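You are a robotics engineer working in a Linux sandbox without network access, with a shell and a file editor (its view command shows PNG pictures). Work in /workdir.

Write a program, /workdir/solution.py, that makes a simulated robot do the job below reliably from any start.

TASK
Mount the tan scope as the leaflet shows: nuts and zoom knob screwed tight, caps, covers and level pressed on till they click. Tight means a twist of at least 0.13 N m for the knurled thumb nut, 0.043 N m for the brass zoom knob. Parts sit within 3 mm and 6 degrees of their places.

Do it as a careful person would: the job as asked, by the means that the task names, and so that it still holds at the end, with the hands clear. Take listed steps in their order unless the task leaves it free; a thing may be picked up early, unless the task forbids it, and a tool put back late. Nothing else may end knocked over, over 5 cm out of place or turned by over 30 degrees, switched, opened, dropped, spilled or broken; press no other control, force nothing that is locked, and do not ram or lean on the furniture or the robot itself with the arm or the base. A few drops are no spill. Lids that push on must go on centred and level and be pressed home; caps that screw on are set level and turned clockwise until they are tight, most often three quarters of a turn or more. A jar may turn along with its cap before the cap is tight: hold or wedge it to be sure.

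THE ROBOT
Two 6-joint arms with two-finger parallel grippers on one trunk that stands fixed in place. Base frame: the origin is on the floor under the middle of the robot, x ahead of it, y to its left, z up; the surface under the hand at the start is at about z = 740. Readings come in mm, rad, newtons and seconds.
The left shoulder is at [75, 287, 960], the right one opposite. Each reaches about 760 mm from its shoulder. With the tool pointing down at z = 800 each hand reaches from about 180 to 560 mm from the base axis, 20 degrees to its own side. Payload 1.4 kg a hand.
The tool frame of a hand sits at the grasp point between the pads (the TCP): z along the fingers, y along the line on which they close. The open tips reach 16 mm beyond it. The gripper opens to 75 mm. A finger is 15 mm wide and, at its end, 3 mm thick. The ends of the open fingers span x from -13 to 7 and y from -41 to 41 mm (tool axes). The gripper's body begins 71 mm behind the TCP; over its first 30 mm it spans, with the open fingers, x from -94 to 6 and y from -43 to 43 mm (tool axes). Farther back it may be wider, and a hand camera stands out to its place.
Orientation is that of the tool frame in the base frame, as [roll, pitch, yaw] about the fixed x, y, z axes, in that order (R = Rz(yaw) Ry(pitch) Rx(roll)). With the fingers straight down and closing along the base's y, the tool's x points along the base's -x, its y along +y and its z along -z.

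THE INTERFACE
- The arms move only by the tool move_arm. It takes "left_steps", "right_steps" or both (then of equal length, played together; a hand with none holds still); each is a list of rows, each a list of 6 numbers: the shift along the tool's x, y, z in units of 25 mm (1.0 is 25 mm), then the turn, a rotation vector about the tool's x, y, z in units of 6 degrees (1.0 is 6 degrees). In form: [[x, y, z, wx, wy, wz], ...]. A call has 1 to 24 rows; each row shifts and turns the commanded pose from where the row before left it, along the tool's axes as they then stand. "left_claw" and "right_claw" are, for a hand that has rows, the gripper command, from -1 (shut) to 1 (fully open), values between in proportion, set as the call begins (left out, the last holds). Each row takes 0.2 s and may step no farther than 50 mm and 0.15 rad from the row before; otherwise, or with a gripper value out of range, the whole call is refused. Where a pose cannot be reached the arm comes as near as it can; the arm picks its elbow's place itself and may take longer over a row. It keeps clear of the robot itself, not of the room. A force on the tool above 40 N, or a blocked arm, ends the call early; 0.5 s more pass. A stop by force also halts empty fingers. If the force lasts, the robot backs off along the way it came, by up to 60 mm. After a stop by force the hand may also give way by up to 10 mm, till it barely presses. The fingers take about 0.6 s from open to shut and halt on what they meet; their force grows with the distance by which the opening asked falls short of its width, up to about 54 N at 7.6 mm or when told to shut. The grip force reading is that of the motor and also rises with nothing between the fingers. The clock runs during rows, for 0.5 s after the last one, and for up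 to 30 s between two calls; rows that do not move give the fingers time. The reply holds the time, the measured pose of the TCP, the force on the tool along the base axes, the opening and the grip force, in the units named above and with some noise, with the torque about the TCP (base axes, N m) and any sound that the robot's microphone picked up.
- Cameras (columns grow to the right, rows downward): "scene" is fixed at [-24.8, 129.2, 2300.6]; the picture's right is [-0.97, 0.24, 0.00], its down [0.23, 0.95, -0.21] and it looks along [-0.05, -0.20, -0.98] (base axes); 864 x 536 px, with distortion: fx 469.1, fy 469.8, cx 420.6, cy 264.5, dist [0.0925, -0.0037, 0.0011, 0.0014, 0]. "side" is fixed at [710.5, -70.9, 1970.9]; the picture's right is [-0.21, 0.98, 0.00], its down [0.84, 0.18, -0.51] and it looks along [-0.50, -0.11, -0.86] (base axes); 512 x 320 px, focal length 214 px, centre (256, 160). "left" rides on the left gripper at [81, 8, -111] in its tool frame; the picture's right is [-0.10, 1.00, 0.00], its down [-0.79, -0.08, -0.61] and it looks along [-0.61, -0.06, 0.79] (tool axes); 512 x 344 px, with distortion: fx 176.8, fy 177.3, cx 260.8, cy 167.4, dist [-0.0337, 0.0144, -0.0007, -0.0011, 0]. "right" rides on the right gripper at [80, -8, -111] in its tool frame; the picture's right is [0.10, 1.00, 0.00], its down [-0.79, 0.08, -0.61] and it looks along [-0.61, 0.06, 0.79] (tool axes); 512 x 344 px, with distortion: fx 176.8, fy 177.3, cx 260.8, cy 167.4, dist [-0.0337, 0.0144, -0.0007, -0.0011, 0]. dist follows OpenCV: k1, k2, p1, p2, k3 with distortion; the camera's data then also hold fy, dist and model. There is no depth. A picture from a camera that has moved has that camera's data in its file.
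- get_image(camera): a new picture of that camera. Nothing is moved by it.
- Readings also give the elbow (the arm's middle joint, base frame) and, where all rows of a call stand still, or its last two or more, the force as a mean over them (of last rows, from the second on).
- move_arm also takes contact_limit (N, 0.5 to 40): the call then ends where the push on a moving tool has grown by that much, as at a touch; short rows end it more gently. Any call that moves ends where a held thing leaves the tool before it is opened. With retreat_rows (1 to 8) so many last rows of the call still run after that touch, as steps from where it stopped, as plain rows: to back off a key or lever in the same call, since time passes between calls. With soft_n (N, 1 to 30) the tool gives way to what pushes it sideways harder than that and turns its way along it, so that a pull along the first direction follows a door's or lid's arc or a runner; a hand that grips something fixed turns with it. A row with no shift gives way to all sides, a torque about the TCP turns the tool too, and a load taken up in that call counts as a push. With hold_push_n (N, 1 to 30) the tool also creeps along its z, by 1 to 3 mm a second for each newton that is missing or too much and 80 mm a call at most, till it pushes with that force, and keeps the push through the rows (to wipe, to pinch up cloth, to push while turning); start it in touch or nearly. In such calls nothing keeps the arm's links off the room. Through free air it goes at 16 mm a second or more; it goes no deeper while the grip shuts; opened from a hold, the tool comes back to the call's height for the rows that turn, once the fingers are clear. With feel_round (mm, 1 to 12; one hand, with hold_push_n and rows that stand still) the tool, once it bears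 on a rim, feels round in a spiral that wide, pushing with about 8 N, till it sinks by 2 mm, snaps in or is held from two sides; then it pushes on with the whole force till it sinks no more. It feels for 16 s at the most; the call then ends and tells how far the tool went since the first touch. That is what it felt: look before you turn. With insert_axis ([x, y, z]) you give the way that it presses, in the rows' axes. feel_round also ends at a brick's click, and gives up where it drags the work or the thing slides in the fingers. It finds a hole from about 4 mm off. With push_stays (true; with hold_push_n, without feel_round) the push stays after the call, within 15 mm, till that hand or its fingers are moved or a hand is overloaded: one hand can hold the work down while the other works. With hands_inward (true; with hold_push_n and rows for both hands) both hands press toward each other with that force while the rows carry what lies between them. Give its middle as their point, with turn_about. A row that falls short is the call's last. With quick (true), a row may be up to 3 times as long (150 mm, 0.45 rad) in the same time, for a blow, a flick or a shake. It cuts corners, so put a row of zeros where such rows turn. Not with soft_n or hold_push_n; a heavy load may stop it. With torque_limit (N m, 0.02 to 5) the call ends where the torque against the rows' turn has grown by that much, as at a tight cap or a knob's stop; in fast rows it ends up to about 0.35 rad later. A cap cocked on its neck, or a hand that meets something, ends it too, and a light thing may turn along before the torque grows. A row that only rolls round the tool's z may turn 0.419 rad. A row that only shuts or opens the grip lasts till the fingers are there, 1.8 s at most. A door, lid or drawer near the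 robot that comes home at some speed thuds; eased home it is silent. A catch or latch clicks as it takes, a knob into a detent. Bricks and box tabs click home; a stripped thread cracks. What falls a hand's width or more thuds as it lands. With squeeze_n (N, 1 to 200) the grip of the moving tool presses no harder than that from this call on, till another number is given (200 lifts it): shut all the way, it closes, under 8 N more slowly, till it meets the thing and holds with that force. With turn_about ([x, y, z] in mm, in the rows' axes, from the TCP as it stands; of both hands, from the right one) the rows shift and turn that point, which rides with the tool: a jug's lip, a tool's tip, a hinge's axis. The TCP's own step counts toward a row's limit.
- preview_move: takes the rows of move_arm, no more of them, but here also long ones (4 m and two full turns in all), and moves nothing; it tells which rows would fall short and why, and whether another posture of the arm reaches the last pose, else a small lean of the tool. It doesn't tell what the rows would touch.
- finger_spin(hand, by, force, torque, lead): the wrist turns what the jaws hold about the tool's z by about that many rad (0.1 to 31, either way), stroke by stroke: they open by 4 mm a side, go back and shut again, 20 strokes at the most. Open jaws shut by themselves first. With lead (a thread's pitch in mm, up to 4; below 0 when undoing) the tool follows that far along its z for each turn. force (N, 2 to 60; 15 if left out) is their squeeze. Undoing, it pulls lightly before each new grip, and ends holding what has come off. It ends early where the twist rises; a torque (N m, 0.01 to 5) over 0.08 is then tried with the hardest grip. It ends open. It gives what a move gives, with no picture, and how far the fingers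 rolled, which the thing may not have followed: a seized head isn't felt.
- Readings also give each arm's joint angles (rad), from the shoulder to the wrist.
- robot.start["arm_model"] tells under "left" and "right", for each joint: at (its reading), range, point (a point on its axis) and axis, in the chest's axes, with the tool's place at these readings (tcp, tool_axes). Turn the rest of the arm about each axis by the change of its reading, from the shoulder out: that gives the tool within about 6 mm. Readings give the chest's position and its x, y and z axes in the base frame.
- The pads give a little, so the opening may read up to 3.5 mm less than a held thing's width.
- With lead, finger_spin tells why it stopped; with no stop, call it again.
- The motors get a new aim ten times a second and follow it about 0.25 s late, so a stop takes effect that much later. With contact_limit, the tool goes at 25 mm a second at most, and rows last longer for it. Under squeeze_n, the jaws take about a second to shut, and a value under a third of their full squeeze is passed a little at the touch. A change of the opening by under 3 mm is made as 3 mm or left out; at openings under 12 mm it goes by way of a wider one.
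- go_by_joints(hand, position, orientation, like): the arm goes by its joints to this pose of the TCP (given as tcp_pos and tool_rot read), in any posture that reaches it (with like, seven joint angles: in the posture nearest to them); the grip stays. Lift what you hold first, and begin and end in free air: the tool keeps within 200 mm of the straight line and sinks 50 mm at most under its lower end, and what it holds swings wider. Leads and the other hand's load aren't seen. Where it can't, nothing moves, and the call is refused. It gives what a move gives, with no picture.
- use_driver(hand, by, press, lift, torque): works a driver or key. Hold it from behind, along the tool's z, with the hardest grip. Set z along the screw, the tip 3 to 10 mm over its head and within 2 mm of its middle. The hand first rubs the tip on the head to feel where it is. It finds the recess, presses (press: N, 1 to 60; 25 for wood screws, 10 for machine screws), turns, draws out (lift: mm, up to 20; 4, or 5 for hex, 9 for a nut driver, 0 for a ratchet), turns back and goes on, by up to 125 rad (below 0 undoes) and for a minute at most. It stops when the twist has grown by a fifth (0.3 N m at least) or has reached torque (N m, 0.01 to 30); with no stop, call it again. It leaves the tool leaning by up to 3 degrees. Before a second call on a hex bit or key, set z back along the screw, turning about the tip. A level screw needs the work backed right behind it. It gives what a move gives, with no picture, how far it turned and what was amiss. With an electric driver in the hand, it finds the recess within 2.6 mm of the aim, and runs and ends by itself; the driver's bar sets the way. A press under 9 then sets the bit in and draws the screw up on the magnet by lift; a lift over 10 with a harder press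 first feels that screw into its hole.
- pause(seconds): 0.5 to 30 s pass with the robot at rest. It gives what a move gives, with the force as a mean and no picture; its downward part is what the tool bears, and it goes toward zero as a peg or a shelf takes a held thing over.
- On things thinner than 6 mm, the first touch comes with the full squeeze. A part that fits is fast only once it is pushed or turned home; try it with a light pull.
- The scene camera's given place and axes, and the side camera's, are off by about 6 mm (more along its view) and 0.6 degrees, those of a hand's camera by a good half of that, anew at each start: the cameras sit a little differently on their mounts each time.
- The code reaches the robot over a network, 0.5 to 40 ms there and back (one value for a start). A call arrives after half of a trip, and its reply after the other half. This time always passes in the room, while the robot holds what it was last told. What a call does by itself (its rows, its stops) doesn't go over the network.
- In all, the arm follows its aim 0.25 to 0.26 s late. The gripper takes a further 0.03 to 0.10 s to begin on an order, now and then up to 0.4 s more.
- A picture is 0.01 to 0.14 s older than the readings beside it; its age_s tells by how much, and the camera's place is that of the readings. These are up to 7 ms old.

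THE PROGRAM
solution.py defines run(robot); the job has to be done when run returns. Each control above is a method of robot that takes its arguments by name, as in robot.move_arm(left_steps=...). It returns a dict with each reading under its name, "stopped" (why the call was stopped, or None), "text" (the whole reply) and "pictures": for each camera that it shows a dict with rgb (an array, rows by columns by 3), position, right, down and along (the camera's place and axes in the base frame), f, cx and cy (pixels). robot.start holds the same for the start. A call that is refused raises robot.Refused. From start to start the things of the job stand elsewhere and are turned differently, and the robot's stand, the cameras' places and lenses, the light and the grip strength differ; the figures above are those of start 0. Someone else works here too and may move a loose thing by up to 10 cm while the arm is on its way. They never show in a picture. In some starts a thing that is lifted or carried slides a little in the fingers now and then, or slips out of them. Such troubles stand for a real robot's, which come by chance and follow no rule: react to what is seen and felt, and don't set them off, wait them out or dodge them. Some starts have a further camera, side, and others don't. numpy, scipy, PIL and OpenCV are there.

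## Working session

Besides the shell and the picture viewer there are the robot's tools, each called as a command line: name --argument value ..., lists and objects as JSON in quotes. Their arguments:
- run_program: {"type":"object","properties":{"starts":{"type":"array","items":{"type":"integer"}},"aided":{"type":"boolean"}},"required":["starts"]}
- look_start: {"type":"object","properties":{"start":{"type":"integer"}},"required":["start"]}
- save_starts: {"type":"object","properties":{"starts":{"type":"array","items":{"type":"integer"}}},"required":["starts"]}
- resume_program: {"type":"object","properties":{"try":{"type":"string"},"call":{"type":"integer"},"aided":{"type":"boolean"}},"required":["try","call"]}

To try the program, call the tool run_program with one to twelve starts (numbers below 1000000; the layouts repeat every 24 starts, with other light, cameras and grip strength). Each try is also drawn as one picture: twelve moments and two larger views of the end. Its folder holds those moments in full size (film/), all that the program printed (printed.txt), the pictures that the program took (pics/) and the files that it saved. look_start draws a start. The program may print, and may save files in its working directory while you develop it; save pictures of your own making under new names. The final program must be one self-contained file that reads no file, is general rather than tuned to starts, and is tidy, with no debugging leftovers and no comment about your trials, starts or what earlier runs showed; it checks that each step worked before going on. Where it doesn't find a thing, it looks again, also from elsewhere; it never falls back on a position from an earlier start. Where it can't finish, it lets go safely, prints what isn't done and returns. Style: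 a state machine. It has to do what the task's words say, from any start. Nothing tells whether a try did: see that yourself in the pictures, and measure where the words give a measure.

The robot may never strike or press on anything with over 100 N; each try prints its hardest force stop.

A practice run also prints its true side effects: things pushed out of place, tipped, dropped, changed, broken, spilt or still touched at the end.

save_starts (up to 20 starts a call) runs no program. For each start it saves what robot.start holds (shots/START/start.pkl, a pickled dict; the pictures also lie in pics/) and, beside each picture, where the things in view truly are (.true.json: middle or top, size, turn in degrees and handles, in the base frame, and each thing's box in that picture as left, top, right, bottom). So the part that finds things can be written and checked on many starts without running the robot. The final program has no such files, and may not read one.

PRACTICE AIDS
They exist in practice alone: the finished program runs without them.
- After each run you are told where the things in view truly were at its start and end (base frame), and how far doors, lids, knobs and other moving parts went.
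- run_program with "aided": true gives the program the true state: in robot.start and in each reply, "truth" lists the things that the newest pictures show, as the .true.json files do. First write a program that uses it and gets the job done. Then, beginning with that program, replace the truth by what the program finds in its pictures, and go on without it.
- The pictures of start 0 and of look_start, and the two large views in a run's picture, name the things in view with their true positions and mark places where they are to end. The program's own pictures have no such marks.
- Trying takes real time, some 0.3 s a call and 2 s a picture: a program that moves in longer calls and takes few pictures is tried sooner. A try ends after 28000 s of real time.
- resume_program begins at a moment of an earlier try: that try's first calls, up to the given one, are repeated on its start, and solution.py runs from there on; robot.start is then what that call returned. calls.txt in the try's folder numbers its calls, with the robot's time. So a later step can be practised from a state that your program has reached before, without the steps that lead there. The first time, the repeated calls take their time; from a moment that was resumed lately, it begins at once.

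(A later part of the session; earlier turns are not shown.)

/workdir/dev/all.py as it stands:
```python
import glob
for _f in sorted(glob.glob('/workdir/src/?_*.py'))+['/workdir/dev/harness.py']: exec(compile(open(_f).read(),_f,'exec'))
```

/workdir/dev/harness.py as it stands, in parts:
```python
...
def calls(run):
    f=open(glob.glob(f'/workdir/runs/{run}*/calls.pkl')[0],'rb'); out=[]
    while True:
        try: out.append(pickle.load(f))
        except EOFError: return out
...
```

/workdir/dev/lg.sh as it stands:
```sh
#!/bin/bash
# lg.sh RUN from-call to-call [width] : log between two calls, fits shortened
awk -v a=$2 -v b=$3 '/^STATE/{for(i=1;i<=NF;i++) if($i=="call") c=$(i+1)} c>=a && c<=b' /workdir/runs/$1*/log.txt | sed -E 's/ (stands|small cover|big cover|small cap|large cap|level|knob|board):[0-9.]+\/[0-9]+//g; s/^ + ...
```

```bash
cd /workdir; cat dev/harness.py; echo ------; grep -v -E "look|settle|fingers|held|stroke" runs/023_start7/log.txt | cut -c1-260 | head -70
```

```text
# development harness: logging, checkpoints, truth helpers
import pickle, sys, time, os, json, glob, traceback
np.set_printoptions(precision=2, suppress=True, linewidth=200)
LOGF=None
def log(*a):
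    global LOGF
    if LOGF is None: LOGF=open('log.txt','a')
    print(*a,file=LOGF,flush=True)
class Rec:
    "wraps the robot: counts and stores calls"
    def __init__(s,robot,n=0): s.r=robot; s.start=robot.start; s.Refused=robot.Refused; s.n=n; s.truth=robot.start.get('truth'); s.f=open('calls.pkl','ab'); s.t=robot.start.get('time_s',0); s.put('start',{},robot.start)
    def put(s,name,kw,d):
        d=dict(d)
        if name=='start' and 'pictures' in d: d['pictures']={k:v for k,v in d['pictures'].items() if k in('left','right')}
        elif d.get('pictures'): d['pictures']={k:{a:b for a,b in v.items() if a!='rgb'} for k,v in d['pictures'].items()}
        pickle.dump((s.n,name,kw,d),s.f); s.f.flush()
    def __getattr__(s,name):
        if name.startswith('__'): raise AttributeError(name)
        def call(**kw):
            s.n+=1; d=getattr(s.r,name)(**kw); s.put(name,kw,d); s.t=d.get('time_s',s.t)
            if d.get('truth'): s.truth=d['truth']
            if 'time_s' in d: s.last=d
            return d
        return call
    def __reduce__(s): return (int,(s.n,))
def calls(run):
    f=open(glob.glob(f'/workdir/runs/{run}*/calls.pkl')[0],'rb'); out=[]
    while True:
        try: out.append(pickle.load(f))
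        except EOFError: return out
import io
class _P(pickle.Pickler):
    def persistent_id(s,o):
        if isinstance(o,type) and o.__name__ in globals() and globals()[o.__name__] is o and o.__module__==__name__: return o.__name__
class _U(pickle.Unpickler):
    def persistent_load(s,p): return globals()[p]
def dumps(o): b=io.BytesIO(); _P(b).dump(o); return b.getvalue()
def loads(b): return _U(io.BytesIO(b)).load()
def checkpoint(rec,obj,tag):
    open(f'ck_{tag}.pkl','wb').write(dumps((rec.n,obj))); log('CK',tag,'call',rec.n,'t',rec.t)
def restore(robot,run,tag):
    n,obj=loads(open(glob.glob(f'/workdir/runs/{run}*/ck_{tag}.pkl')[0],'rb').read())
    rec=Rec(robot,n); w=getattr(obj,'world',obj)
    for a in w.arms: a.robot=rec
    return rec,obj
TN={'tan scope':'scope','plain ring strap':'plain strap','ring strap with red seat':'red strap','knurled thumb nut':'nut','red spirit level':'level','brass zoom knob':'knob','large turret cap':'large cap','small turret cap':'small cap','big lens cover':'big cover','small lens cover':'small cover'}
def alltruth(start):
    seen={}
    for f in glob.glob(f'/workdir/shots/{start%24}/pics/*.true.json'):
        for t in json.load(open(f))['things']: seen[(t['name'],tuple(t['centre']))]=t
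    return [seen[k] for k in sorted(seen)]
def truth_pose(t):
    n,c,yaw=TN.get(t['name']),np.array(t['centre']),t['yaw']
    if n=='scope': return pose([c[0]+.3,c[1]+.3,786.4])
    if n in('plain strap','red strap','level') and t['tilt']>60: return pose(c,rot(Z,yaw+90)@rot(X,90))@pose(-SHAPES[n].centre)
    if n=='large cap' and t['tilt']>60: return pose(c,rot(Z,yaw)@rot(X,90))
    if n=='plain strap': return pose(c-[0,0,10],rot(Z,yaw+90))
    if n=='red strap': return pose(c-[0,0,13.3],rot(Z,yaw+90))
    if n=='level': return pose(c-[0,0,9.3],rot(Z,yaw+90))
    if n in('knob','large cap'): return pose(c)
    if n=='small cap': return pose(c,rot(Y,-90))
    if n=='big cover': return pose(c,rot(X,90))
    if n=='small cover': return pose(c,rot(X,-90))
    if n=='nut': return pose(c+[0,0,.3],rot(Z,yaw+90)@rot(Y,90))
def seed(w,things):
    B=[t for t in things if t['name']=='green work board'][0]['centre']
    w.board.set(None,pose([B[0],B[1],752]),spreads((3,3,.5),.05))
    for t in things:
        k=TN.get(t['name'])
        if k:
            p=next(p for p in w.parts if p.kind==k and not p.found); p.found=True
            p.set(w.board,inverse(w.board.pose)@truth_pose(t),spreads((1,1,.3),(.5,.5,2)))
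def overlay(w,arm,pic,sc=2,crop=(0,0,512,250),g=.7):
    sn=w.scene(arm); E=Edges(pic,sn,[i for i,b in enumerate(w.bodies()) if b.kind!='table'],3,1.5 if sc>2 else 2.5)
    im=(255*(pic.rgb[crop[1]:crop[3],crop[0]:crop[2],::-1]/255)**g).astype(np.uint8); im=cv2.resize(im,None,fx=sc,fy=sc,interpolation=cv2.INTER_CUBIC)
    if len(E.flat):
        m,c=E.match(np.zeros(len(E.flat)),1.5)
        for p,cc,mm in zip((pic.pixels(E.flat)-crop[:2]+.5)*sc-.5,c,m): cv2.circle(im,(int(round(p[0])),int(round(p[1]))),0 if sc<4 else 1,(0,255,0) if cc>.3 and abs(mm)<.7 else (0,0,255),-1)
    return im[::-1,::-1].copy()
def grid(ims,cols,out='/tmp/m.png'):
    while len(ims)%cols: ims.append(ims[0]*0)
    cv2.imwrite(out,np.vstack([np.hstack(ims[i:i+cols]) for i in range(0,len(ims),cols)]))
def fitstr(fits): return ' '.join(f'{b.kind}:{f.share:.2f}/{f.amount:.0f}' for b,f in fits.items() if f.amount>0)
def tw(t): return '[%.1f %.1f %.1f|%.1f %.1f %.1f]'%(*t[:3],*(t[3:]/DEG))
def audit(w,T,B=None):
    "compare found parts with truth things"
    if B is None: B=np.array([t['centre'] for t in T if t['name']=='green work board'][0],float); B[2]=752
    out=[]; used=set()
    for p in w.resting():
        L=w.on_board(p); c=apply(L,p.mesh.centre)
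        ts=sorted([t for t in T if TN.get(t['name'])==p.kind],key=lambda t:norm(np.array(t['centre'])-B-c))
        d=norm(np.array(ts[0]['centre'])-B-c) if ts else 999; tilt=angle_between(L[:3,2],Z)
        if d>7 or (p.kind!='scope' and abs(tilt-ts[0]['tilt'])>14): out.append('BAD %s at %s d%.0f tilt %.0f/%s'%(p.kind,c.round(),d,tilt,ts and ts[0]['tilt']))
        if d<25: used.add(id(ts[0]))
    out+=['miss %s%s'%(TN[t['name']],(np.array(t['centre'])-B)[:2].astype(int)) for t in T if t['name'] in TN and id(t) not in used]
    return '; '.join(out)
------
STATE find_board scope call 0 t 0 cpu 0
STATE survey scope call 0 t 0 cpu 1
  discover 4 True [] 13.9s | BAD nut at [  72. -431.   -1.] d15 tilt 88/90; BAD nut at [-132. -125.   10.] d19 tilt 90/90
STATE choose scope call 10 t 14 cpu 15
  plan scope [110. 216.  35.] left Seat cost 1.3 (0.4 0.4 0.5) w 48.4 take z,x [ 0.01 -0.35 -0.94] [ 0.    0.94 -0.35] leave [-0.   -0.34 -0.94] [ 0.    0.94 -0.34] 1.8s
STATE approach scope call 10 t 14 cpu 17
    judge scope [109. 217.  38.] tilt 0 a10675 q0.63 s0.64 m7709*
    judge scope [114. 309.  14.] tilt 4 a8100 q-0.21 s0.08 m-1003
    judge scope [115. 312.  13.] tilt 114 a7884 q-0.08 s0.05 m-282
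    judge scope [120. 310.  14.] tilt 2 a7560 q-0.29 s0.05 m-1220
    judge scope [112. 301.  29.] tilt 173 a10486 q0.02 s0.13 m131
    judge scope [107. 297.  29.] tilt 8 a10045 q-0.13 s0.09 m-795
    judge scope [109. 299.  27.] tilt 84 a10339 q0.00 s0.16 m5
  confirm scope True True bel [108.7 216.5  38.2] true [110 215  37] y-90 t0 5.6s
STATE grasp scope call 13 t 37 cpu 23
STATE carry scope call 23 t 50 cpu 23
TROUBLE carry the left arm was stopped on its way
STATE recover scope call 24 t 53 cpu 23
STATE choose scope call 27 t 55 cpu 23
STATE search scope call 27 t 55 cpu 23
  discover 1 True [] 2.9s | ['bel [71.7 91.7 27.2] true [71 91 24] y-90 t113']
STATE choose scope call 30 t 63 cpu 26
TROUBLE choose no way to take the scope to its place
STATE recover scope call 30 t 63 cpu 26
    judge scope [72. 91. 27.] tilt 116 a5571 q0.72 s0.66 m3751*
    judge scope [66. 92. 30.] tilt 13 a5580 q0.68 s0.58 m3294*
    judge scope [72. 92. 27.] tilt 97 a5526 q0.72 s0.61 m3526*
  confirm scope True True bel [71.9 91.5 27. ] true [71 91 24] y-90 t113 3.9s
STATE choose scope call 33 t 68 cpu 30
TROUBLE choose no way to take the scope to its place
STATE recover scope call 33 t 68 cpu 30
    judge scope [72. 92. 27.] tilt 116 a4797 q0.72 s0.70 m3323*
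    judge scope [66. 92. 30.] tilt 11 a4815 q0.69 s0.60 m2898*
    judge scope [71. 91. 29.] tilt 9 a4851 q0.55 s0.36 m2317*
  confirm scope True True bel [72.  91.5 26.7] true [71 91 24] y-90 t113 3.1s
STATE choose scope call 36 t 75 cpu 34
TROUBLE choose no way to take the scope to its place
STATE recover scope call 36 t 75 cpu 34
    judge scope [72. 92. 26.] tilt 116 a4527 q0.73 s0.71 m3178*
    judge scope [67. 92. 30.] tilt 12 a4563 q0.70 s0.60 m2797*
    judge scope [72. 92. 27.] tilt 98 a4509 q0.73 s0.61 m2912*
  confirm scope True True bel [72.2 91.6 26.6] true [71 91 24] y-90 t113 3.0s
STATE choose scope call 39 t 80 cpu 37
TROUBLE choose no way to take the scope to its place
STATE recover scope call 39 t 80 cpu 37
    judge scope [72. 92. 27.] tilt 116 a4482 q0.76 s0.70 m3250*
    judge scope [67. 92. 30.] tilt 11 a4491 q0.68 s0.60 m2693*
    judge scope [72. 92. 27.] tilt 116 a4482 q0.76 s0.70 m3240*
    judge scope [72. 91. 29.] tilt 10 a4536 q0.56 s0.35 m1731*
  confirm scope True True bel [72.3 91.6 26.6] true [71 91 24] y-90 t113 3.1s
STATE choose scope call 42 t 84 cpu 40
TROUBLE choose no way to take the scope to its place
STATE recover scope call 42 t 84 cpu 40
    judge scope [72. 92. 27.] tilt 116 a4347 q0.75 s0.73 m3180*
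    judge scope [67. 92. 30.] tilt 19 a4410 q0.70 s0.62 m2764*
    judge scope [72. 92. 27.] tilt 115 a4356 q0.75 s0.73 m3186*
    judge scope [71. 91. 29.] tilt 14 a4437 q0.58 s0.40 m1846*
  confirm scope True True bel [72.4 91.6 26.5] true [71 91 24] y-90 t113 3.2s
STATE choose scope call 45 t 89 cpu 43
TROUBLE choose no way to take the scope to its place
STATE recover scope call 45 t 89 cpu 43
    judge scope [72. 92. 26.] tilt 116 a4374 q0.73 s0.72 m3133*
    judge scope [67. 92. 30.] tilt 19 a4428 q0.69 s0.62 m2727*
    judge scope [71. 91. 29.] tilt 13 a4401 q0.54 s0.40 m1713*
    judge scope [72. 92. 26.] tilt 116 a4374 q0.73 s0.73 m3166*
  confirm scope True True bel [72.4 91.7 26.5] true [71 91 24] y-90 t113 3.1s
STATE choose scope call 48 t 94 cpu 47
TROUBLE choose no way to take the scope to its place
STATE give_up scope call 48 t 94 cpu 47
STATE finish scope call 48 t 94 cpu 47
```

```bash
cd /workdir; dev/lg.sh 023_start7 13 27 330; cat > dev/c1.py <<'E'
exec(open('/workdir/dev/all.py').read())
run,a,b=sys.argv[1],int(sys.argv[2]),int(sys.argv[3])
for n,name,kw,d in calls(run):
    if a<=n<=b and name!='get_image' and name!='start':
        s='left' if 'left_steps' in kw or kw.get('hand')=='left' else 'right'
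        print(n,name,s,len(kw.get(s+'_steps',[])),{k:v for k,v in kw.items() if 'steps' not in k},'t',d['time_s'],np.array(d[s+'_tcp_pos']),'F',np.array(d[s+'_contact_force']),'T',np.array(d[s+'_torque']),'w',d[s+'_gripper_width'],d[s+'_gripper_force'],d['stopped'] or '',[l for l in d['text'].split('\n') if l and not l.startswith(('left','right','time_s','chest','stopped'))])
E
python3 dev/c1.py 023_start7 14 26
```

```text
STATE grasp scope call 13 t 37 cpu 23
 settle 2.2 in 1 trim [-0.7 1.0 -1.6|-0.2 -0.1 0.2]
 look 15 left [0.9 0.5 -0.2|0.0 0.1 0.0] jig:0.47/21 scope:0.62/280 hand:0.87/82 jig [-0.5 0.8 0.1|-0.1 -0.1 -0.1] 0.2s
 settle 0.4 in 4 trim [-0.0 0.9 1.2|0.3 -0.1 -0.2]
 fingers 21 0 -> 49.8 58.0
 look 23 left [1.1 0.6 -0.3|0.1 0.0 0.0] jig:0.54/36 scope:0.61/308 jig [-0.5 0.8 0.1|-0.1 -0.1 -0.1] 0.2s
 held [-0.1 0.1 -0.1|-0.1 -0.0 -0.0] bel [106.8 218.6  63. ] true [108 217  62] y-90 t1
STATE carry scope call 23 t 50 cpu 23
 ! 24 left stopped in row 8 (left hand): the held thing left the tool; the commanded pose is now the measured one []
TROUBLE carry the left arm was stopped on its way
STATE recover scope call 24 t 53 cpu 23
 fingers 25 12.0 -> 12.0 0.0
 look 27 left [0.4 -0.0 -0.2|0.4 -0.1 0.0] jig:0.67/292 red strap:0.59/40 plain strap:0.08/55 nut:0.41/21 hand:0.93/84 jig [-0.4 0.8 0.1|-0.1 -0.0 -0.1] 0.2s
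STATE choose scope call 27 t 55 cpu 23
STATE search scope call 27 t 55 cpu 23
 look 30 right [-0.6 -0.1 -2.1|-0.4 -0.0 0.2] jig:0.69/469 plain strap:0.06/62 hand:0.47/79 jig [-0.3 0.6 0.1|-0.1 -0.0 -0.1] 0.1s
 discover 1 True [] 2.9s | ['bel [71.7 91.7 27.2] true [71 91 24] y-90 t113']
14 move_arm left 3 {} t 43.6 [485.  141.3 807.1] F [-0.9  0.8  1.6] T [-0.03  0.    0.  ] w 61.0 0.1  []
16 move_arm left 3 {} t 44.9 [484.8 137.6 791.6] F [ 3.2 -0.2 -0.6] T [-0.01  0.06  0.03] w 61.0 0.2  []
17 move_arm left 1 {} t 45.6 [484.4 137.1 791.5] F [0.  1.4 0.4] T [-0.04 -0.01 -0.01] w 61.0 0.2  []
18 move_arm left 1 {} t 46.3 [484.6 137.4 791.6] F [-2.1  0.  -0.9] T [-0.01 -0.04 -0.01] w 61.0 0.1  []
19 move_arm left 1 {} t 47.0 [484.5 138.2 791.8] F [ 0.4 -0.7 -1.5] T [-0.02 -0.02 -0.02] w 61.0 0.0  []
20 move_arm left 1 {} t 47.7 [485.8 138.4 793.1] F [-1.5  0.4 -0.8] T [ 0.02 -0.02  0.04] w 61.0 0.0  []
21 move_arm left 1 {'squeeze_n': 200, 'left_claw': -1.0} t 49.1 [485.1 138.2 793.4] F [1.  0.9 0.5] T [-0.06 -0.01  0.02] w 49.8 58.0  []
22 move_arm left 4 {} t 50.4 [483.6 139.5 819. ] F [ 0.   0.  -6.3] T [-0.02  0.02 -0.01] w 49.8 58.4  []
24 move_arm left 11 {} t 53.2 [388.2 -61.2 886.6] F [-1.9  2.5 -0.1] T [-0.03  0.01 -0.01] w 0.0 44.6 stopped in row 8 (left hand): the held thing left the tool; the commanded pose is now the measured one []
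25 move_arm left 1 {'left_claw': -0.6799999999999999} t 54.1 [388.  -60.3 885.4] F [ 0.9 -1.3  0.7] T [-0.01  0.02  0.01] w 12.0 0.0  []
26 move_arm left 4 {} t 55.4 [390.1 -49.2 911.4] F [-0.7  0.6 -1.3] T [ 0.02  0.   -0.02] w 12.0 0.0  []
```

```bash
cd /workdir; grep -v -E "look|settle|fingers|held|stroke|judge|cmd" runs/023_start2/log.txt | cut -c1-220 | head -64
```

```text
STATE find_board scope call 0 t 0 cpu 0
STATE survey scope call 0 t 0 cpu 1
  discover 4 True [] 16.5s | 
STATE choose scope call 9 t 12 cpu 18
  plan scope [110. 216.  35.] left Seat cost 1.4 (0.4 0.6 0.5) w 48.4 take z,x [ 0.01 -0.35 -0.94] [ 0.01  0.94 -0.35] leave [-0.   -0.34 -0.94] [ 0.    0.94 -0.34] 1.8s
STATE approach scope call 9 t 12 cpu 19
  confirm scope True True bel [108.1 217.1  39.1] true [110 215  37] y-90 t0 8.1s
STATE grasp scope call 12 t 37 cpu 28
STATE carry scope call 18 t 51 cpu 28
STATE insert scope call 20 t 54 cpu 28
  ENTER scope True aim [0. 0.] h 2.0
STATE release scope call 44 t 72 cpu 29
  is_at scope True [ 0.1 -1.   1. ] 0.7
  released scope bel [-2.6 -0.2 64.7] true [ 0 -2 63] y-90 t1
STATE choose red strap call 47 t 74 cpu 29
  plan red strap [142.  -7.   2.] right Seat cost 5.5 (0.4 3.8 1.3) w 19.6 take z,x [ 0.31  0.18 -0.93] [-0.56 -0.75 -0.34] leave [ 0.34 -0.   -0.94] [-0.94  0.   -0.34] 0.3s
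STATE approach red strap call 47 t 74 cpu 29
  confirm red strap True True bel [142.3  -7.   14.8] true [142  -8  13] y141 t0 0.6s
STATE grasp red strap call 50 t 83 cpu 30
STATE carry red strap call 60 t 92 cpu 31
STATE insert red strap call 62 t 95 cpu 31
  ENTER red strap True aim [0. 0.] h 8.9
STATE release red strap call 74 t 104 cpu 31
  is_at red strap True [0.1 0.3 0.1] 0.7
  released red strap bel [ -0.3 -51.5  73.1] true [  0 -52  73] y90 t0
STATE choose plain strap call 77 t 106 cpu 31
  plan plain strap [ -23. -236.    0.] right Seat cost 8.4 (0.2 4.9 3.3) w 19.6 take z,x [ 0.23  0.19 -0.96] [ 0.06 -0.98 -0.18] leave [ 0.17 -0.   -0.99] [-0.99  0.   -0.17] 0.1s
STATE approach plain strap call 77 t 106 cpu 31
  confirm plain strap True True bel [ -23.  -236.2   10.2] true [ -23 -236   10] y-179 t0 0.2s
STATE grasp plain strap call 79 t 111 cpu 32
STATE carry plain strap call 88 t 118 cpu 32
STATE insert plain strap call 90 t 123 cpu 32
  ENTER plain strap False aim [0. 0.] h 21.2
TROUBLE insert the plain strap can't be brought over its place
STATE recover plain strap call 117 t 139 cpu 34
STATE set_aside plain strap call 118 t 142 cpu 34
  confirm plain strap True True bel [-105.   179.4   10.2] true [-104  178   10] y-120 t0 0.2s
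STATE choose plain strap call 145 t 167 cpu 35
  plan plain strap [-105.  179.    0.] left Seat cost 3.5 (0.2 0.2 3.0) w 19.6 take z,x [ 0.15 -0.09 -0.98] [-0.85  0.49 -0.17] leave [ 0.17 -0.01 -0.99] [-0.98  0.05 -0.17] 0.2s
STATE approach plain strap call 145 t 167 cpu 35
  confirm plain strap True True bel [-105.1  179.2   10.2] true [-104  178   10] y-120 t0 0.2s
STATE grasp plain strap call 149 t 177 cpu 36
STATE carry plain strap call 157 t 184 cpu 36
STATE insert plain strap call 159 t 187 cpu 36
  ENTER plain strap True aim [0. 0.] h 9.0
STATE release plain strap call 174 t 198 cpu 37
  is_at plain strap True [ 0.2 -0.5  0.3] 0.7
  released plain strap bel [12.5 56.7 70. ] true [13 56 69] y-95 t0
STATE choose far right nut call 177 t 200 cpu 37
  plan nut [-129.   29.   11.] right Seat cost 2.2 (0.6 1.3 0.3) w 20.4 take z,x [ 0.43 -0.19 -0.88] [ 0.76 -0.44  0.47] leave [ 0.86  0.07 -0.5 ] [-0.5  -0.04 -0.86] 0.5s
STATE approach far right nut call 177 t 200 cpu 38
TROUBLE approach the right arm was stopped on its way
STATE recover far right nut call 180 t 211 cpu 38
  confirm nut True True bel [-129.1   29.3   10.8] true [-128   29   10] y64 t90 0.1s
STATE choose far right nut call 183 t 212 cpu 38
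  plan nut [-129.   29.   11.] right Seat cost 2.2 (0.6 1.3 0.3) w 20.4 take z,x [ 0.43 -0.19 -0.88] [ 0.76 -0.44  0.47] leave [ 0.86  0.07 -0.5 ] [-0.5  -0.04 -0.86] 0.5s
STATE approach far right nut call 183 t 212 cpu 38
TROUBLE approach the right arm was stopped on its way
STATE recover far right nut call 184 t 215 cpu 38
  confirm nut True True bel [-129.1   29.4   10.8] true [-128   29   10] y64 t90 0.1s
STATE choose far right nut call 187 t 216 cpu 39
  plan nut [-129.   29.   11.] right Seat cost 2.2 (0.6 1.3 0.3) w 20.4 take z,x [ 0.44 -0.19 -0.88] [ 0.77 -0.43  0.47] leave [ 0.86  0.07 -0.5 ] [-0.5  -0.04 -0.87] 0.5s
STATE approach far right nut call 187 t 216 cpu 39
TROUBLE approach the right arm was stopped on its way
```

```bash
cd /workdir; dev/lg.sh 023_start2 77 118 250; python3 dev/c1.py 023_start2 178 185 | cut -c1-420
```

```text
STATE choose plain strap call 77 t 106 cpu 31
 plan plain strap [ -23. -236.    0.] right Seat cost 8.4 (0.2 4.9 3.3) w 19.6 take z,x [ 0.23  0.19 -0.96] [ 0.06 -0.98 -0.18] leave [ 0.17 -0.   -0.99] [-0.99  0.   -0.17] 0.1s
STATE approach plain strap call 77 t 106 cpu 31
 look 79 right [-1.2 -1.2 1.5|-0.1 0.5 -0.0] jig:0.30/19 scope:0.54/11 plain strap:0.77/108 nut:0.49/53 nut:0.62/14 hand:0.87/82 jig [-0.0 0.4 0.2|-0.1 -0.0 -0.2] 0.2s
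 judge plain strap [ -23. -236.   10.] tilt 1 a1372 q0.93 s0.77 m1629*
 judge plain strap [ -23. -236.   10.] tilt 1 a1368 q0.93 s0.77 m1626*
 judge plain strap [ -25. -245.   10.] tilt 173 a1460 q0.71 s0.41 m757*
 confirm plain strap True True bel [ -23.  -236.2   10.2] true [ -23 -236   10] y-179 t0 0.2s
STATE grasp plain strap call 79 t 111 cpu 32
 settle 1.2 in 2 trim [-0.5 1.2 -2.4|-0.2 0.1 -0.1]
 look 82 right [-0.8 0.1 0.4|0.1 0.4 -0.1] jig:0.18/12 plain strap:0.72/116 nut:0.53/56 nut:0.63/17 hand:0.88/83 jig [-0.0 0.5 0.2|-0.1 -0.0 -0.2] 0.1s
 settle 0.6 in 2 trim [-0.4 1.1 -0.6|0.2 0.2 0.3]
 fingers 86 0 -> 19.8 57.2
 look 88 right [-0.7 0.9 0.4|-0.0 0.2 -0.0] jig:0.18/8 scope:0.45/12 nut:0.51/55 plain strap:0.60/86 jig [0.1 0.5 0.2|-0.1 -0.0 -0.2] 0.1s
 held [1.0 0.6 -0.9|-0.7 -0.2 4.8] bel [ -21.6 -236.9   41.2] true [ -23 -236   39] y180 t0
STATE carry plain strap call 88 t 118 cpu 32
 look 90 right [0.5 0.7 -1.8|-0.4 0.1 0.0] jig:0.49/346 scope:0.64/358 red strap:0.61/150 plain strap:0.47/68 jig [0.2 0.2 0.2|-0.1 -0.0 -0.2] 0.2s
 held [1.2 0.7 -0.9|-1.3 -0.0 5.3] bel [ 3.3 52.3 96.9] true [ 3 53 96] y93 t12
STATE insert plain strap call 90 t 123 cpu 32
 settle 0.7 in 1 trim [-0.1 1.2 2.1|0.0 -0.3 -0.0]
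 look 92 right [0.5 -0.7 -0.5|-0.1 0.1 -0.1] jig:0.50/346 scope:0.63/361 red strap:0.61/152 plain strap:0.43/69 jig [0.3 0.2 0.2|-0.1 -0.0 -0.2] 0.2s
 held [1.3 0.8 -0.7|-1.7 0.4 5.5] bel [ 0.4 51.1 89.3] true [ 0 52 88] y93 t12
 settle 2.7 in 4 trim [0.4 0.8 1.5|0.2 -0.2 0.0]
 look 97 right [0.0 0.2 -0.2|-0.0 0.0 -0.0] jig:0.50/346 scope:0.63/358 red strap:0.62/145 plain strap:0.40/70 jig [0.4 0.1 0.2|-0.1 -0.0 -0.2] 0.2s
 held [1.2 1.0 -0.5|-2.1 0.5 5.5] bel [-0.2 51.6 87.4] true [-1 52 87] y94 t11
 settle 0.7 in 1 trim [0.0 0.5 -0.0|-0.0 -0.3 0.1]
 look 99 right [-0.1 0.3 0.0|0.0 0.0 0.0] jig:0.50/341 scope:0.64/356 red strap:0.63/146 plain strap:0.45/71 jig [0.5 0.0 0.2|-0.1 -0.0 -0.2] 0.2s
 held [1.2 1.1 -0.4|-2.5 0.6 5.5] bel [ 0.8 52.4 90.7] true [ 0 53 90] y94 t11
 settle 1.0 in 5 trim [-1.2 -0.1 -1.8|0.2 -0.1 -0.1]
 cmd 105 h 19.1 f 0 off [-1.1 -0.9 16.7] rot [-0.2  0.2 -0. ] F [3. 4. 0.] bel [-0.4 51.3 86.2] true [-1 52 86] y94 t10
 cmd 106 h 16.8 f 0 off [-1.3 -0.6 15.7] rot [-0.2  0.2 -0.1] F [4. 4. 3.] bel [-0.6 51.6 85.2] true [-1 52 85] y94 t10
 cmd 107 h 14.5 f 0 off [-1.1 -1.2 14.5] rot [ 0.   0.1 -0.2] F [4. 5. 4.] bel [-0.5 51.  84. ] true [-1 52 83] y94 t10
 cmd 108 h 12.3 f 0 off [-1.3 -1.7 13.5] rot [ 0.   0.1 -0.4] F [3. 4. 7.] bel [-0.7 50.4 83. ] true [-1 52 83] y94 t10
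 cmd 109 h 10.0 f 0 off [-1.5 -1.1 12.4] rot [ 0.1  0.1 -0.6] F [1. 3. 7.] bel [-0.9 51.  81.9] true [-1 52 82] y94 t11
 cmd 110 h 11.4 f 5 off [-2.3 -1.2 10.9] rot [ 0.3  0.  -0.7] F [ 0.  3. 10.] bel [-1.7 50.9 80.4] true [-1 52 81] y95 t12
 cmd 111 h 9.9 f 0 off [-2.1 -1.  11.7] rot [ 0.6 -0.3 -0.8] F [3. 4. 7.] bel [-1.5 51.  81.2] true [-1 52 81] y95 t12
 look 112 right [-0.2 0.6 1.0|0.0 -0.1 0.1] jig:0.49/352 scope:0.61/358 red strap:0.62/145 plain strap:0.42/64 jig [0.6 -0.1 0.2|-0.1 -0.0 -0.2] 0.2s
 held [-0.3 1.1 -0.5|-3.7 -6.2 5.2] bel [-1.4 51.5 82.5] true [-1 52 81] y95 t12
 cmd 113 h 15.0 f 0 off [ 2.7  6.9 21.2] rot [ 2.4 -1.8 -0.9] F [-3. -1.  9.] bel [ 3.1 58.5 90.6] true [-2 53 78] y95 t14
 ENTER plain strap False aim [0. 0.] h 21.2
 settle 16.1 in 1 trim [-13.9 -19.4 -9.7|-5.3 3.8 -2.1]
 look 115 right [0.4 0.9 0.5|0.3 -0.1 0.2] jig:0.05/367 scope:0.01/355 red strap:0.02/190 plain strap:0.18/73 jig [0.6 -0.1 0.2|-0.1 -0.0 -0.2] 0.3s
 held [-0.3 1.1 -0.5|-3.7 -6.2 5.2] bel [12.3 65.7 93.3] true [ 0 57 78] y97 t13
 settle 17.1 in 0 trim [-14.5 -20.0 -10.3|-5.6 3.9 -2.2]
 look 116 right [-11.6 -8.2 -12.0|-1.1 1.4 0.4] jig:0.44/345 scope:0.06/301 red strap:0.12/137 plain strap:0.52/60 jig [11.2 4.2 0.3|-0.1 -0.0 -2.0] 0.3s
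 held [-2.5 0.6 -0.6|-3.5 -14.3 2.1] bel [ 1.2 56.9 81.5] true [ 2 59 79] y97 t12
 settle 17.7 in 0 trim [-13.1 -19.2 -4.2|-5.2 3.3 -2.3]
 look 117 right [6.1 11.2 -4.5|-0.2 0.3 0.2] jig:0.36/411 scope:0.07/365 red strap:0.09/174 plain strap:0.47/66 jig [-1.5 -4.8 0.3|-0.1 -0.0 -2.3] 0.3s
 held [-2.2 0.2 -1.0|-2.6 -13.7 1.3] bel [ 7.1 67.9 77.4] true [ 5 61 79] y98 t11
 settle 24.9 in 0 trim [-12.0 -17.6 1.9|-4.6 2.7 -2.6]
TROUBLE insert the plain strap can't be brought over its place
STATE recover plain strap call 117 t 139 cpu 34
 cmd 118 h 10.2 f 0 off [ 7.9 -3.4 25. ] rot [ 1.5 -5.5 -2.4] F [ 3.  3. -2.] bel [ 7.3 43.4 94.6] true [ 9 37 95] y87 t5
STATE set_aside plain strap call 118 t 142 cpu 34
 look 121 right [4.5 -6.2 -1.1|-0.8 0.0 -0.6] jig:0.03/24 nut:0.54/82 plain strap:0.72/86 jig [-1.5 -6.0 0.4|-0.1 0.0 -2.2] 0.1s
 held [-1.6 -0.3 -1.7|-0.5 -12.8 0.2] bel [-100.4  173.7   40.8] true [-100  172   39] y-118 t4
 settle 1.1 in 3 trim [-2.2 0.5 -1.1|-0.0 0.2 0.2]
 look 125 right [-0.5 0.9 0.1|-0.1 0.2 -0.1] nut:0.55/105 plain strap:0.68/87 jig [-1.6 -6.1 0.4|-0.1 0.0 -2.2] 0.1s
 held [-1.2 -0.5 -2.1|0.1 -12.0 -0.1] bel [-104.6  180.9   21.3] true [-105  180   19] y-119 t2
 settle 0.9 in 1 trim [-1.2 0.1 -0.0|-0.2 0.1 0.2]
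 look 127 right [-1.0 0.8 0.5|-0.1 0.2 -0.2] nut:0.56/108 plain strap:0.69/86 jig [-1.7 -6.3 0.4|-0.1 0.0 -2.1] 0.1s
 held [-1.1 -0.5 -2.2|0.3 -11.6 -0.3] bel [-106.1  181.    19.8] true [-106  180   17] y-119 t2
 settle 1.0 in 1 trim [-1.0 0.1 -0.1|0.1 0.2 0.1]
 look 129 right [-0.9 1.2 0.8|-0.1 0.1 -0.1] jig:0.00/6 nut:0.58/106 plain strap:0.69/85 jig [-1.7 -6.4 0.4|-0.1 0.0 -2.1] 0.1s
 held [-1.0 -0.5 -2.3|0.5 -11.4 -0.4] bel [-105.9  180.4   20.5] true [-106  180   18] y-119 t2
 settle 1.0 in 5 trim [-0.0 0.2 -0.6|0.1 0.0 0.1]
 cmd 135 h 8.4 f 0 off [ 0.2 -2.2  6.5] rot [-0.2  0.1  0.1] F [ 2.  6. -1.] bel [-104.8  177.8   16.6] true [-105  177   13] y-119 t1
 cmd 136 h 6.1 f 0 off [1.2 0.8 6.8] rot [ 0.2 -0.   0.1] F [ 3.  6. -0.] bel [-103.8  180.7   16.9] true [-104  180   14] y-119 t1
 cmd 137 h 3.7 f 0 off [ 0.3 -1.7  3. ] rot [-0.2  0.1  0.1] F [3. 6. 1.] bel [-104.6  178.3   13.1] true [-105  177   10] y-119 t1
 cmd 138 h 1.4 f 0 off [ 0.7 -0.8  2.1] rot [-0. -0. -0.] F [-2. -5.  0.] bel [-104.3  179.2   12.2] true [-104  178   10] y-119 t1
 cmd 139 h -1.0 f 0 off [ 0.1 -0.5  1.6] rot [-0.1 -0.  -0. ] F [1. 3. 5.] bel [-104.9  179.5   11.6] true [-104  178   10] y-120 t1
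 cmd 140 h -3.3 f 0 off [ 0.4 -0.6  1.4] rot [-0.2 -0.2  0.1] F [3. 6. 7.] bel [-104.6  179.4   11.5] true [-104  178   10] y-120 t1
 cmd 141 h -5.7 f 0 off [ 1.  -1.   0.8] rot [-0.2 -0.5  0. ] F [ 3.  5. 10.] bel [-104.1  179.    10.9] true [-104  178   10] y-120 t1
 cmd 142 h -0.2 f 0 off [ 1.4 -1.4  1.5] rot [-0.1 -0.5  0.1] F [-4. -7.  3.] bel [-103.7  178.6   11.5] true [-104  178   10] y-119 t1
 fingers 143 32.6 -> 32.2 0.1
 look 145 right [0.3 -0.0 0.3|-0.2 0.0 -0.3] plain strap:0.77/97 nut:0.55/89 hand:0.63/83 jig [-1.8 -6.6 0.4|-0.1 0.0 -2.1] 0.1s
 judge plain strap [-105.  179.   10.] tilt 0 a1488 q0.94 s0.76 m1761*
 judge plain strap [-105.  179.   10.] tilt 0 a1488 q0.94 s0.75 m1746*
 judge plain strap [-100.  177.   10.] tilt 172 a1608 q0.83 s0.54 m1115*
 confirm plain strap True True bel [-105.   179.4   10.2] true [-104  178   10] y-120 t0 0.2s
178 move_arm left 16 {} t 204.8 [ 278.9  456.8 1009. ] F [1.  0.8 1.1] T [ 0.03  0.01 -0.02] w 32.2 0.0  []
179 move_arm right 14 {'right_claw': -0.1093333333333334} t 208.2 [ 391.7 -211.4  908.3] F [-2.6 -1.5 -0.8] T [ 0.05 -0.01  0.04] w 32.2 0.2  []
180 move_arm right 13 {'right_claw': -0.1093333333333334} t 210.8 [281.8   1.8 834.1] F [ 0.3  2.9 -0.3] T [-0.04 -0.03 -0.04] w 32.2 0.1  []
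181 move_arm right 1 {'right_claw': 0.17866666666666675} t 211.8 [281.6   1.7 833.8] F [ 0.   0.3 -0.1] T [-0.03  0.01 -0.01] w 44.2 0.0  []
182 move_arm right 4 {} t 212.5 [281.5   1.7 834.2] F [ 0.4  0.6 -1.5] T [ 0.05 -0.03  0.03] w 44.2 0.0  []
184 move_arm right 4 {'right_claw': -0.1093333333333334} t 214.7 [281.4   1.6 834.4] F [ 0.   0.9 -0.9] T [ 0.   -0.03 -0.05] w 33.1 0.0  []
185 move_arm right 1 {'right_claw': 0.20266666666666677} t 215.7 [281.3   1.6 834.4] F [-0.4  0.1 -0.9] T [ 0.02  0.01 -0.03] w 45.3 0.0  []
```

```bash
cd /workdir; cat > /tmp/a.py <<'E'
exec(open('/workdir/dev/all.py').read())
for n,name,kw,d in calls('023_start2'):
    if n in (180,182,112,113,114):
        print(n,name,{k:(np.array(v) if 'steps' in k else v) for k,v in kw.items()}); print(d['text'][:1800]); print()
E
python3 /tmp/a.py
```

```text
112 get_image {'camera': 'right'}
taken

113 move_arm {'right_steps': array([[-0.07, -0.04, -0.05,  0.1 ,  0.58,  0.04],
       [-0.07, -0.04, -0.05,  0.1 ,  0.58,  0.04]])}
time_s: 138.7
left_tcp_pos: [278.7, 454.4, 1005.6]
left_tool_rot: [-3.119, 0.216, -2.775]
left_contact_force: [0.6, -0.4, -0.4]
left_torque: [-0.02, -0.01, 0.0]
left_gripper_width: 61.6
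left_gripper_force: 0.1
left_joint angles: [-0.621, -0.038, 0.0, 1.745, 1.23, 1.496, -0.25]
left_elbow: [68.0, 306.0, 1224.1]
right_tcp_pos: [432.4, 34.5, 859.4]
right_tool_rot: [-3.138, 0.127, -3.122]
right_contact_force: [-3.3, -1.3, 9.5]
right_torque: [-0.04, -0.14, -0.07]
right_gripper_width: 19.3
right_gripper_force: 57.0
right_joint angles: [0.703, 1.154, 0.0, 0.51, 1.381, 1.653, 0.681]
right_elbow: [258.9, -131.2, 1067.0]
right joints allow a turn about the tool's z of: [1.396, -0.175]
chest position: [-0.2, 0.0, 960.0]
chest axes: [[1.0, 0.0, 0.0001], [0.0, 1.0, 0.0], [-0.0001, 0.0, 1.0]]

114 move_arm {'right_steps': array([[ 0.05, -0.19, -0.05,  0.26,  0.16, -0.15]])}
time_s: 139.4
left_tcp_pos: [278.7, 454.4, 1005.7]
left_tool_rot: [-3.119, 0.216, -2.775]
left_contact_force: [-0.8, -0.4, -0.7]
left_torque: [0.02, -0.05, 0.02]
left_gripper_width: 61.6
left_gripper_force: 0.1
left_joint angles: [-0.621, -0.038, 0.0, 1.745, 1.23, 1.496, -0.25]
left_elbow: [68.0, 306.0, 1224.1]
right_tcp_pos: [439.5, 41.9, 861.9]
right_tool_rot: [3.123, 0.15, -3.063]
right_contact_force: [-23.1, -16.3, 16.0]
right_torque: [1.66, -2.58, -0.15]
right_gripper_width: 19.6
right_gripper_force: 57.0
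right_joint angles: [0.707, 1.218, 0.0, 0.372, 1.417, 1.642, 0.621]
right_elbow: [264.0, -126.0, 1051.0]
right joints allow a turn about the tool's z of: [1.396, 0.0]
chest position: [-0.8, -0.3, 960.0]
chest axes: [[1.0, 0.0, 0.0009], [0.0, 1.0, 0.0003], [-0.0009, -0.0003, 1.0]]

180 move_arm {'right_steps': array([[-0.9 ,  0.42,  0.09,  0.19,  0.05, -1.17],
       [-0.94,  0.38,  0.06,  0.2 ,  0.05, -1.17],
       [-0.97,  0.34,  0.03,  0.22,  0.06, -1.17],
       [-1.  ,  0.3 ,  0.  ,  0.23,  0.06, -1.16],
       [-1.03,  0.25, -0.03,  0.25,  0.07, -1.16],
       [-1.05,  0.21, -0.06,  0.26,  0.08, -1.16],
       [-1.07,  0.16, -0.09,  0.28,  0.09, -1.15],
       [-1.08,  0.11, -0.12,  0.29,  0.11, -1.15],
       [-1.09,  0.06, -0.15,  0.3 ,  0.12, -1.14],
       [-1.11,  0.01, -0.15,  0.31,  0.13, -1.14],
       [-0.79,  0.03,  0.42,  0.16,  0.07, -0.54],
       [-0.25,  0.06,  0.47,  0.  ,  0.  , -0.  ],
       [ 0.  ,  0.  ,  0.  ,  0.  ,  0.  ,  0.  ]]), 'right_claw': -0.1093333333333334}
time_s: 210.8
left_tcp_pos: [278.8, 456.7, 1009.0]
left_tool_rot: [-3.128, 0.211, -2.777]
left_contact_force: [1.7, 1.3, 1.4]
left_torque: [0.04, 0.01, 0.07]
left_gripper_width: 32.2
left_gripper_force: 0.1
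left_joint angles: [-0.621, -0.03, 0.0, 1.723, 1.248, 1.503, -0.251]
left_elbow: [70.0, 307.2, 1224.1]
right_tcp_pos: [281.8, 1.8, 834.1]
right_tool_rot: [-3.005, -0.459, -0.681]
right_contact_force: [0.3, 2.9, -0.3]
right_torque: [-0.04, -0.03, -0.04]
right_gripper_width: 32.2
right_gripper_force: 0.1
right_joint angles: [1.244, 0.597, 0.0, 1.812, 0.761, 2.047, -1.243]
right_elbow: [114.1, -140.2, 1178.0]
right hand out of reach, approached as far as the arm can: row 10 (row 10: the arm would meet the robot's body; short by 7.0 mm and 0.035 rad)
right joints allow a turn about the tool's z of: [3.491, 0.0]
chest position: [-0.2, -0.1, 960.0]
chest axes: [[1.0, 0.0, 0.0], [0.0, 1.0, 0.0], [0.0, 0.0, 1.0]]

182 move_arm {'right_steps': array([[-0.01, -0.01, -0.3 , -0.  , -0.01, -0.  ],
       [-0.01, -0.01, -0.3 , -0.  , -0.01, -0.  ],
       [-0.01, -0.01, -0.3 , -0.  , -0.01, -0.  ],
       [-0.01, -0.01, -0.3 , -0.  , -0.01, -0.  ]])}
time_s: 212.5
left_tcp_pos: [278.8, 456.6, 1009.0]
left_tool_rot: [-3.128, 0.211, -2.777]
left_contact_force: [0.8, 0.5, -0.1]
left_torque: [0.05, -0.02, 0.04]
left_gripper_width: 32.2
left_gripper_force: 0.1
left_joint angles: [-0.621, -0.03, 0.0, 1.723, 1.248, 1.503, -0.251]
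left_elbow: [70.0, 307.2, 1224.1]
right_tcp_pos: [281.5, 1.7, 834.2]
right_tool_rot: [-3.007, -0.459, -0.679]
right_contact_force: [0.4, 0.6, -1.5]
right_torque: [0.05, -0.03, 0.03]
right_gripper_width: 44.2
right_gripper_force: 0.0
right_joint angles: [1.244, 0.597, 0.0, 1.813, 0.761, 2.047, -1.243]
right_elbow: [114.0, -141.0, 1178.2]
right hand out of reach, approached as far as the arm can: row 1 (row 1: the arm would meet the robot's body; short by 6.0 mm and 0.0 rad)
right joints allow a turn about the tool's z of: [3.491, 0.0]
chest position: [-0.2, -0.1, 960.0]
chest axes: [[1.0, 0.0, 0.0], [0.0, 1.0, 0.0], [0.0, 0.0, 1.0]]
```

```bash
cd /workdir; cat > /tmp/a.py <<'E'
exec(open('/workdir/dev/all.py').read())
for n,name,kw,d in calls('023_start2'):
    if 103<=n<=119:
        if name=='get_image': print(n,'img',np.array(d['pictures']['right']['position'])); continue
        print(n,np.array(kw['right_steps']).sum(0)*[25,25,25,6,6,6],d['time_s'],np.array(d['right_tcp_pos']),np.array(d['right_tool_rot']),np.array(d['right_joint angles']),'F',np.array(d['right_contact_force']),np.array(d['right_torque']))
E
python3 /tmp/a.py; cat runs/023_start2/printed.txt | head -20; ls runs/023_start2/film
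```

```text
103 [0.49 0.1  0.15 0.01 0.03 0.01] 131.3 [427.8  30.8 860.5] [-3.11  0.22 -3.09] [0.73 0.98 0.   0.84 1.17 1.73 0.67] F [0.8 1.4 1.5] [-0.03  0.01  0.  ]
104 [ 0.03 -0.55 -0.02 -0.08  0.02  0.12] 132.1 [427.6  31.  861.2] [-3.11  0.22 -3.09] [0.73 0.98 0.   0.83 1.17 1.73 0.67] F [-2.7 -4.  -0.9] [0.03 0.   0.  ]
105 [ 0.06 -1.53  2.37 -0.13  0.05  0.28] 132.8 [427.4  28.4 856.5] [-3.11  0.21 -3.09] [0.73 0.98 0.   0.85 1.16 1.73 0.67] F [2.8 3.5 0.3] [-0.04  0.05 -0.01]
106 [ 0.26 -0.25  2.33  0.05 -0.03  0.01] 133.6 [427.5  28.5 855.5] [-3.11  0.21 -3.1 ] [0.73 0.98 0.   0.86 1.16 1.73 0.67] F [3.8 4.4 2.9] [ 0.   -0.06  0.  ]
107 [ 0.28 -0.17  2.26  0.    0.01 -0.02] 134.3 [427.5  27.9 854.3] [-3.12  0.21 -3.1 ] [0.72 0.97 0.   0.88 1.14 1.72 0.67] F [3.8 4.8 4.4] [-0.06 -0.06 -0.08]
108 [ 1.    0.68  2.09 -0.02  0.   -0.09] 135.1 [426.6  28.1 853.3] [-3.12  0.21 -3.1 ] [0.73 0.97 0.   0.89 1.13 1.72 0.68] F [2.6 3.9 7. ] [-0.07 -0.1  -0.05]
109 [ 1.21  0.94  2.05 -0.04  0.01 -0.12] 135.8 [425.8  29.3 852.2] [-3.12  0.21 -3.1 ] [0.73 0.96 0.   0.9  1.13 1.72 0.68] F [1.3 2.7 6.9] [ 0.01 -0.17 -0.11]
110 [ 2.46 -1.01  3.51  0.4   0.57  0.01] 136.8 [425.   29.2 850.7] [-3.12  0.22 -3.1 ] [0.73 0.96 0.   0.92 1.11 1.72 0.68] F [0.5 2.5 9.5] [-0.05 -0.19 -0.13]
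111 [-0.15 -0.17 -3.85 -0.37 -0.59 -0.01] 137.5 [425.1  29.2 851.5] [-3.13  0.22 -3.11] [0.73 0.95 0.   0.93 1.1  1.72 0.68] F [2.9 3.6 7. ] [-0.03 -0.12 -0.11]
112 img [321.9  20.1 941.6]
113 [-3.45 -2.03 -2.42  1.16  7.    0.44] 138.7 [432.4  34.5 859.4] [-3.14  0.13 -3.12] [0.7  1.15 0.   0.51 1.38 1.65 0.68] F [-3.3 -1.3  9.5] [-0.04 -0.14 -0.07]
114 [ 1.21 -4.75 -1.22  1.55  0.99 -0.92] 139.4 [439.5  41.9 861.9] [ 3.12  0.15 -3.06] [0.71 1.22 0.   0.37 1.42 1.64 0.62] F [-23.1 -16.3  16. ] [ 1.66 -2.58 -0.15]
115 img [344.1  25.  958.9]
116 img [343.9  24.8 954.1]
117 img [343.8  23.7 949.1]
118 [ -2.21 -19.94 -17.    -1.31   4.63   9.21] 142.3 [440.2  13.9 866.2] [3.12 0.06 3.03] [0.64 1.16 0.   0.47 1.45 1.6  0.75] F [ 3.6  2.7 -1.9] [ 0.29 -0.36 -0.01]
119 [ -3.63  98.11 -45.09  -9.76  -8.59 -85.27] 145.8 [389.4  90.9 909.5] [-3.    0.17 -1.76] [ 0.92  1.13  0.    0.36  1.44  1.62 -0.46] F [ 1.6  2.2 -1.6] [ 0.19 -0.16 -0.01]
Trouble: the plain strap can't be brought over its place
Trouble: the right arm was stopped on its way
Trouble: the right arm was stopped on its way
Trouble: the right arm was stopped on its way
Trouble: the right arm was stopped on its way
Trouble: the right arm was stopped on its way
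Trouble: the right arm was stopped on its way
Trouble: the right arm was stopped on its way
Trouble: the right arm was stopped on its way
Not done: far right nut
Not done: far left nut
Not done: near right nut
Not done: near left nut
Not done: zoom knob
Not done: large cap
Not done: small cap
Not done: big cover
Not done: small cover
Not done: level
00_0s.png
01_47s.png
02_60s.png
03_79s.png
04_91s.png
05_111s.png
06_124s.png
07_146s.png
08_163s.png
09_194s.png
10_216s.png
11_243s.png
```

```bash
cd /workdir; grep -v -E "look|settle|held|stroke|cmd" runs/023_start8/log.txt | grep -v "judge scope" | cut -c1-200 | sed -n '1,3p;40,130p'
```

```text
STATE find_board scope call 0 t 0 cpu 0
STATE survey scope call 0 t 0 cpu 1
  discover 4 True [] 14.6s | BAD nut at [  60. -428.   -2.] d16 tilt 87/90; BAD nut at [-156.   19.    2.] d313 tilt 98/90; BAD nut at [165.  -8.  -2.] d19 tilt 88/90; BAD large cap at [-156.  -13.   
   fingers 83 0 -> 19.2 56.3
STATE carry plain strap call 85 t 116 cpu 28
STATE insert plain strap call 87 t 119 cpu 28
  ENTER plain strap True aim [0. 0.] h 7.0
STATE release plain strap call 102 t 130 cpu 28
   fingers 103 32.6 -> 32.4 0.0
  is_at plain strap True [0.4 0.3 0.2] 0.4
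  released plain strap bel [ 0.5 52.4 69.7] true [ 0 52 69] y-90 t0
STATE choose far right nut call 105 t 132 cpu 29
  plan nut [157.   4.  11.] left Seat cost 7.1 (0.0 4.2 3.0) w 20.4 take z,x [ 0.13  0.09 -0.99] [0.75 0.65 0.16] leave [ 0.97  0.17 -0.18] [-0.18 -0.03 -0.98] 0.4s
STATE approach far right nut call 105 t 132 cpu 29
    judge nut [158.   4.  10.] tilt 89 a571 q0.45 s0.41 m234*
    judge nut [157.   4.   7.] tilt 89 a542 q0.53 s0.46 m276*
  confirm nut False True bel [156.8   3.5   7.1] true [156   4  10] y-49 t90 0.1s
STATE choose far right nut call 108 t 139 cpu 29
  plan nut [157.   4.   7.] left Seat cost 9.3 (0.6 6.1 2.6) w 20.4 take z,x [ 0.07  0.15 -0.99] [0.74 0.66 0.15] leave [ 0.97  0.17 -0.18] [-0.18 -0.03 -0.98] 2.4s
STATE approach far right nut call 108 t 139 cpu 32
    judge nut [156.   3.   8.] tilt 87 a579 q0.49 s0.43 m262*
    judge nut [157.   3.   9.] tilt 86 a595 q0.46 s0.42 m248*
  confirm nut True True bel [156.4   2.6   7.6] true [156   4  10] y-49 t90 0.1s
STATE grasp far right nut call 110 t 143 cpu 32
   fingers 115 0 -> 19.2 55.4
STATE carry far right nut call 117 t 148 cpu 32
STATE insert far right nut call 120 t 156 cpu 33
  ENTER far right nut False aim [0. 0.] h 13.9
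  ENTER far right nut False aim [0. 0.] h 13.2
  ENTER far right nut False aim [-0.6  0.5] h 14.2
  ENTER far right nut False aim [ 0.1 -1.1] h 14.3
  ENTER far right nut False aim [0.8 1. ] h 14.1
  ENTER far right nut True aim [-1.5 -0.3] h 5.3
STATE release far right nut call 245 t 241 cpu 37
   fingers 246 33.4 -> 33.1 0.1
  is_at nut True [0. 0. 0.] 0.0
  released nut bel [ 30.1 -52.5  85.2] true [ 23 -54  85] y167 t4
STATE tighten far right nut call 248 t 243 cpu 38
  turning left 400.0 320.0 lean 0 0.1s
   fingers 255 0 -> 20.9 9.1
   fingers 257 28.4 -> 28.6 0.1
   fingers 259 0 -> 21.6 10.4
   fingers 261 28.4 -> 28.3 0.1
   fingers 263 0 -> 1.0 0.1
TROUBLE tighten the fingers missed the nut
STATE recover far right nut call 263 t 268 cpu 38
   fingers 264 13.0 -> 13.0 0.0
STATE choose far right nut call 266 t 270 cpu 38
STATE tighten far right nut call 266 t 270 cpu 38
  turning left 400.0 320.0 lean 0 0.1s
   fingers 274 0 -> 0.0 31.5
TROUBLE tighten the fingers missed the nut
STATE recover far right nut call 274 t 280 cpu 39
   fingers 275 12.0 -> 12.0 0.1
STATE choose far right nut call 277 t 282 cpu 39
STATE tighten far right nut call 277 t 282 cpu 39
  turning left 400.0 320.0 lean 0 0.1s
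   fingers 287 0 -> 0.0 31.7
TROUBLE tighten the fingers missed the nut
STATE recover far right nut call 287 t 293 cpu 40
   fingers 288 12.0 -> 12.0 0.1
STATE choose far right nut call 290 t 295 cpu 40
STATE tighten far right nut call 290 t 295 cpu 40
  turning left 400.0 320.0 lean 0 0.1s
   fingers 299 0 -> 0.0 30.4
TROUBLE tighten the fingers missed the nut
STATE recover far right nut call 299 t 305 cpu 40
   fingers 300 12.0 -> 12.0 0.0
STATE choose far right nut call 302 t 307 cpu 41
STATE tighten far right nut call 302 t 307 cpu 41
  turning left 400.0 320.0 lean 0 0.1s
   fingers 310 0 -> 0.0 32.3
TROUBLE tighten the fingers missed the nut
STATE recover far right nut call 310 t 317 cpu 41
   fingers 311 12.0 -> 12.0 0.0
STATE choose far right nut call 313 t 319 cpu 41
STATE tighten far right nut call 313 t 319 cpu 41
  turning left 400.0 320.0 lean 0 0.1s
   fingers 321 0 -> 0.0 32.1
TROUBLE tighten the fingers missed the nut
STATE recover far right nut call 321 t 329 cpu 42
   fingers 322 12.0 -> 12.0 0.0
STATE choose far right nut call 324 t 331 cpu 42
STATE tighten far right nut call 324 t 331 cpu 42
  turning left 400.0 320.0 lean 0 0.1s
   fingers 331 0 -> 0.0 0.0
TROUBLE tighten the fingers missed the nut
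STATE recover far right nut call 331 t 340 cpu 43
   fingers 332 12.0 -> 12.0 0.1
STATE choose far right nut call 334 t 342 cpu 43
STATE tighten far right nut call 334 t 342 cpu 43
  turning left 400.0 320.0 lean 0 0.1s
   fingers 341 0 -> 0.0 30.8
TROUBLE tighten the fingers missed the nut
```

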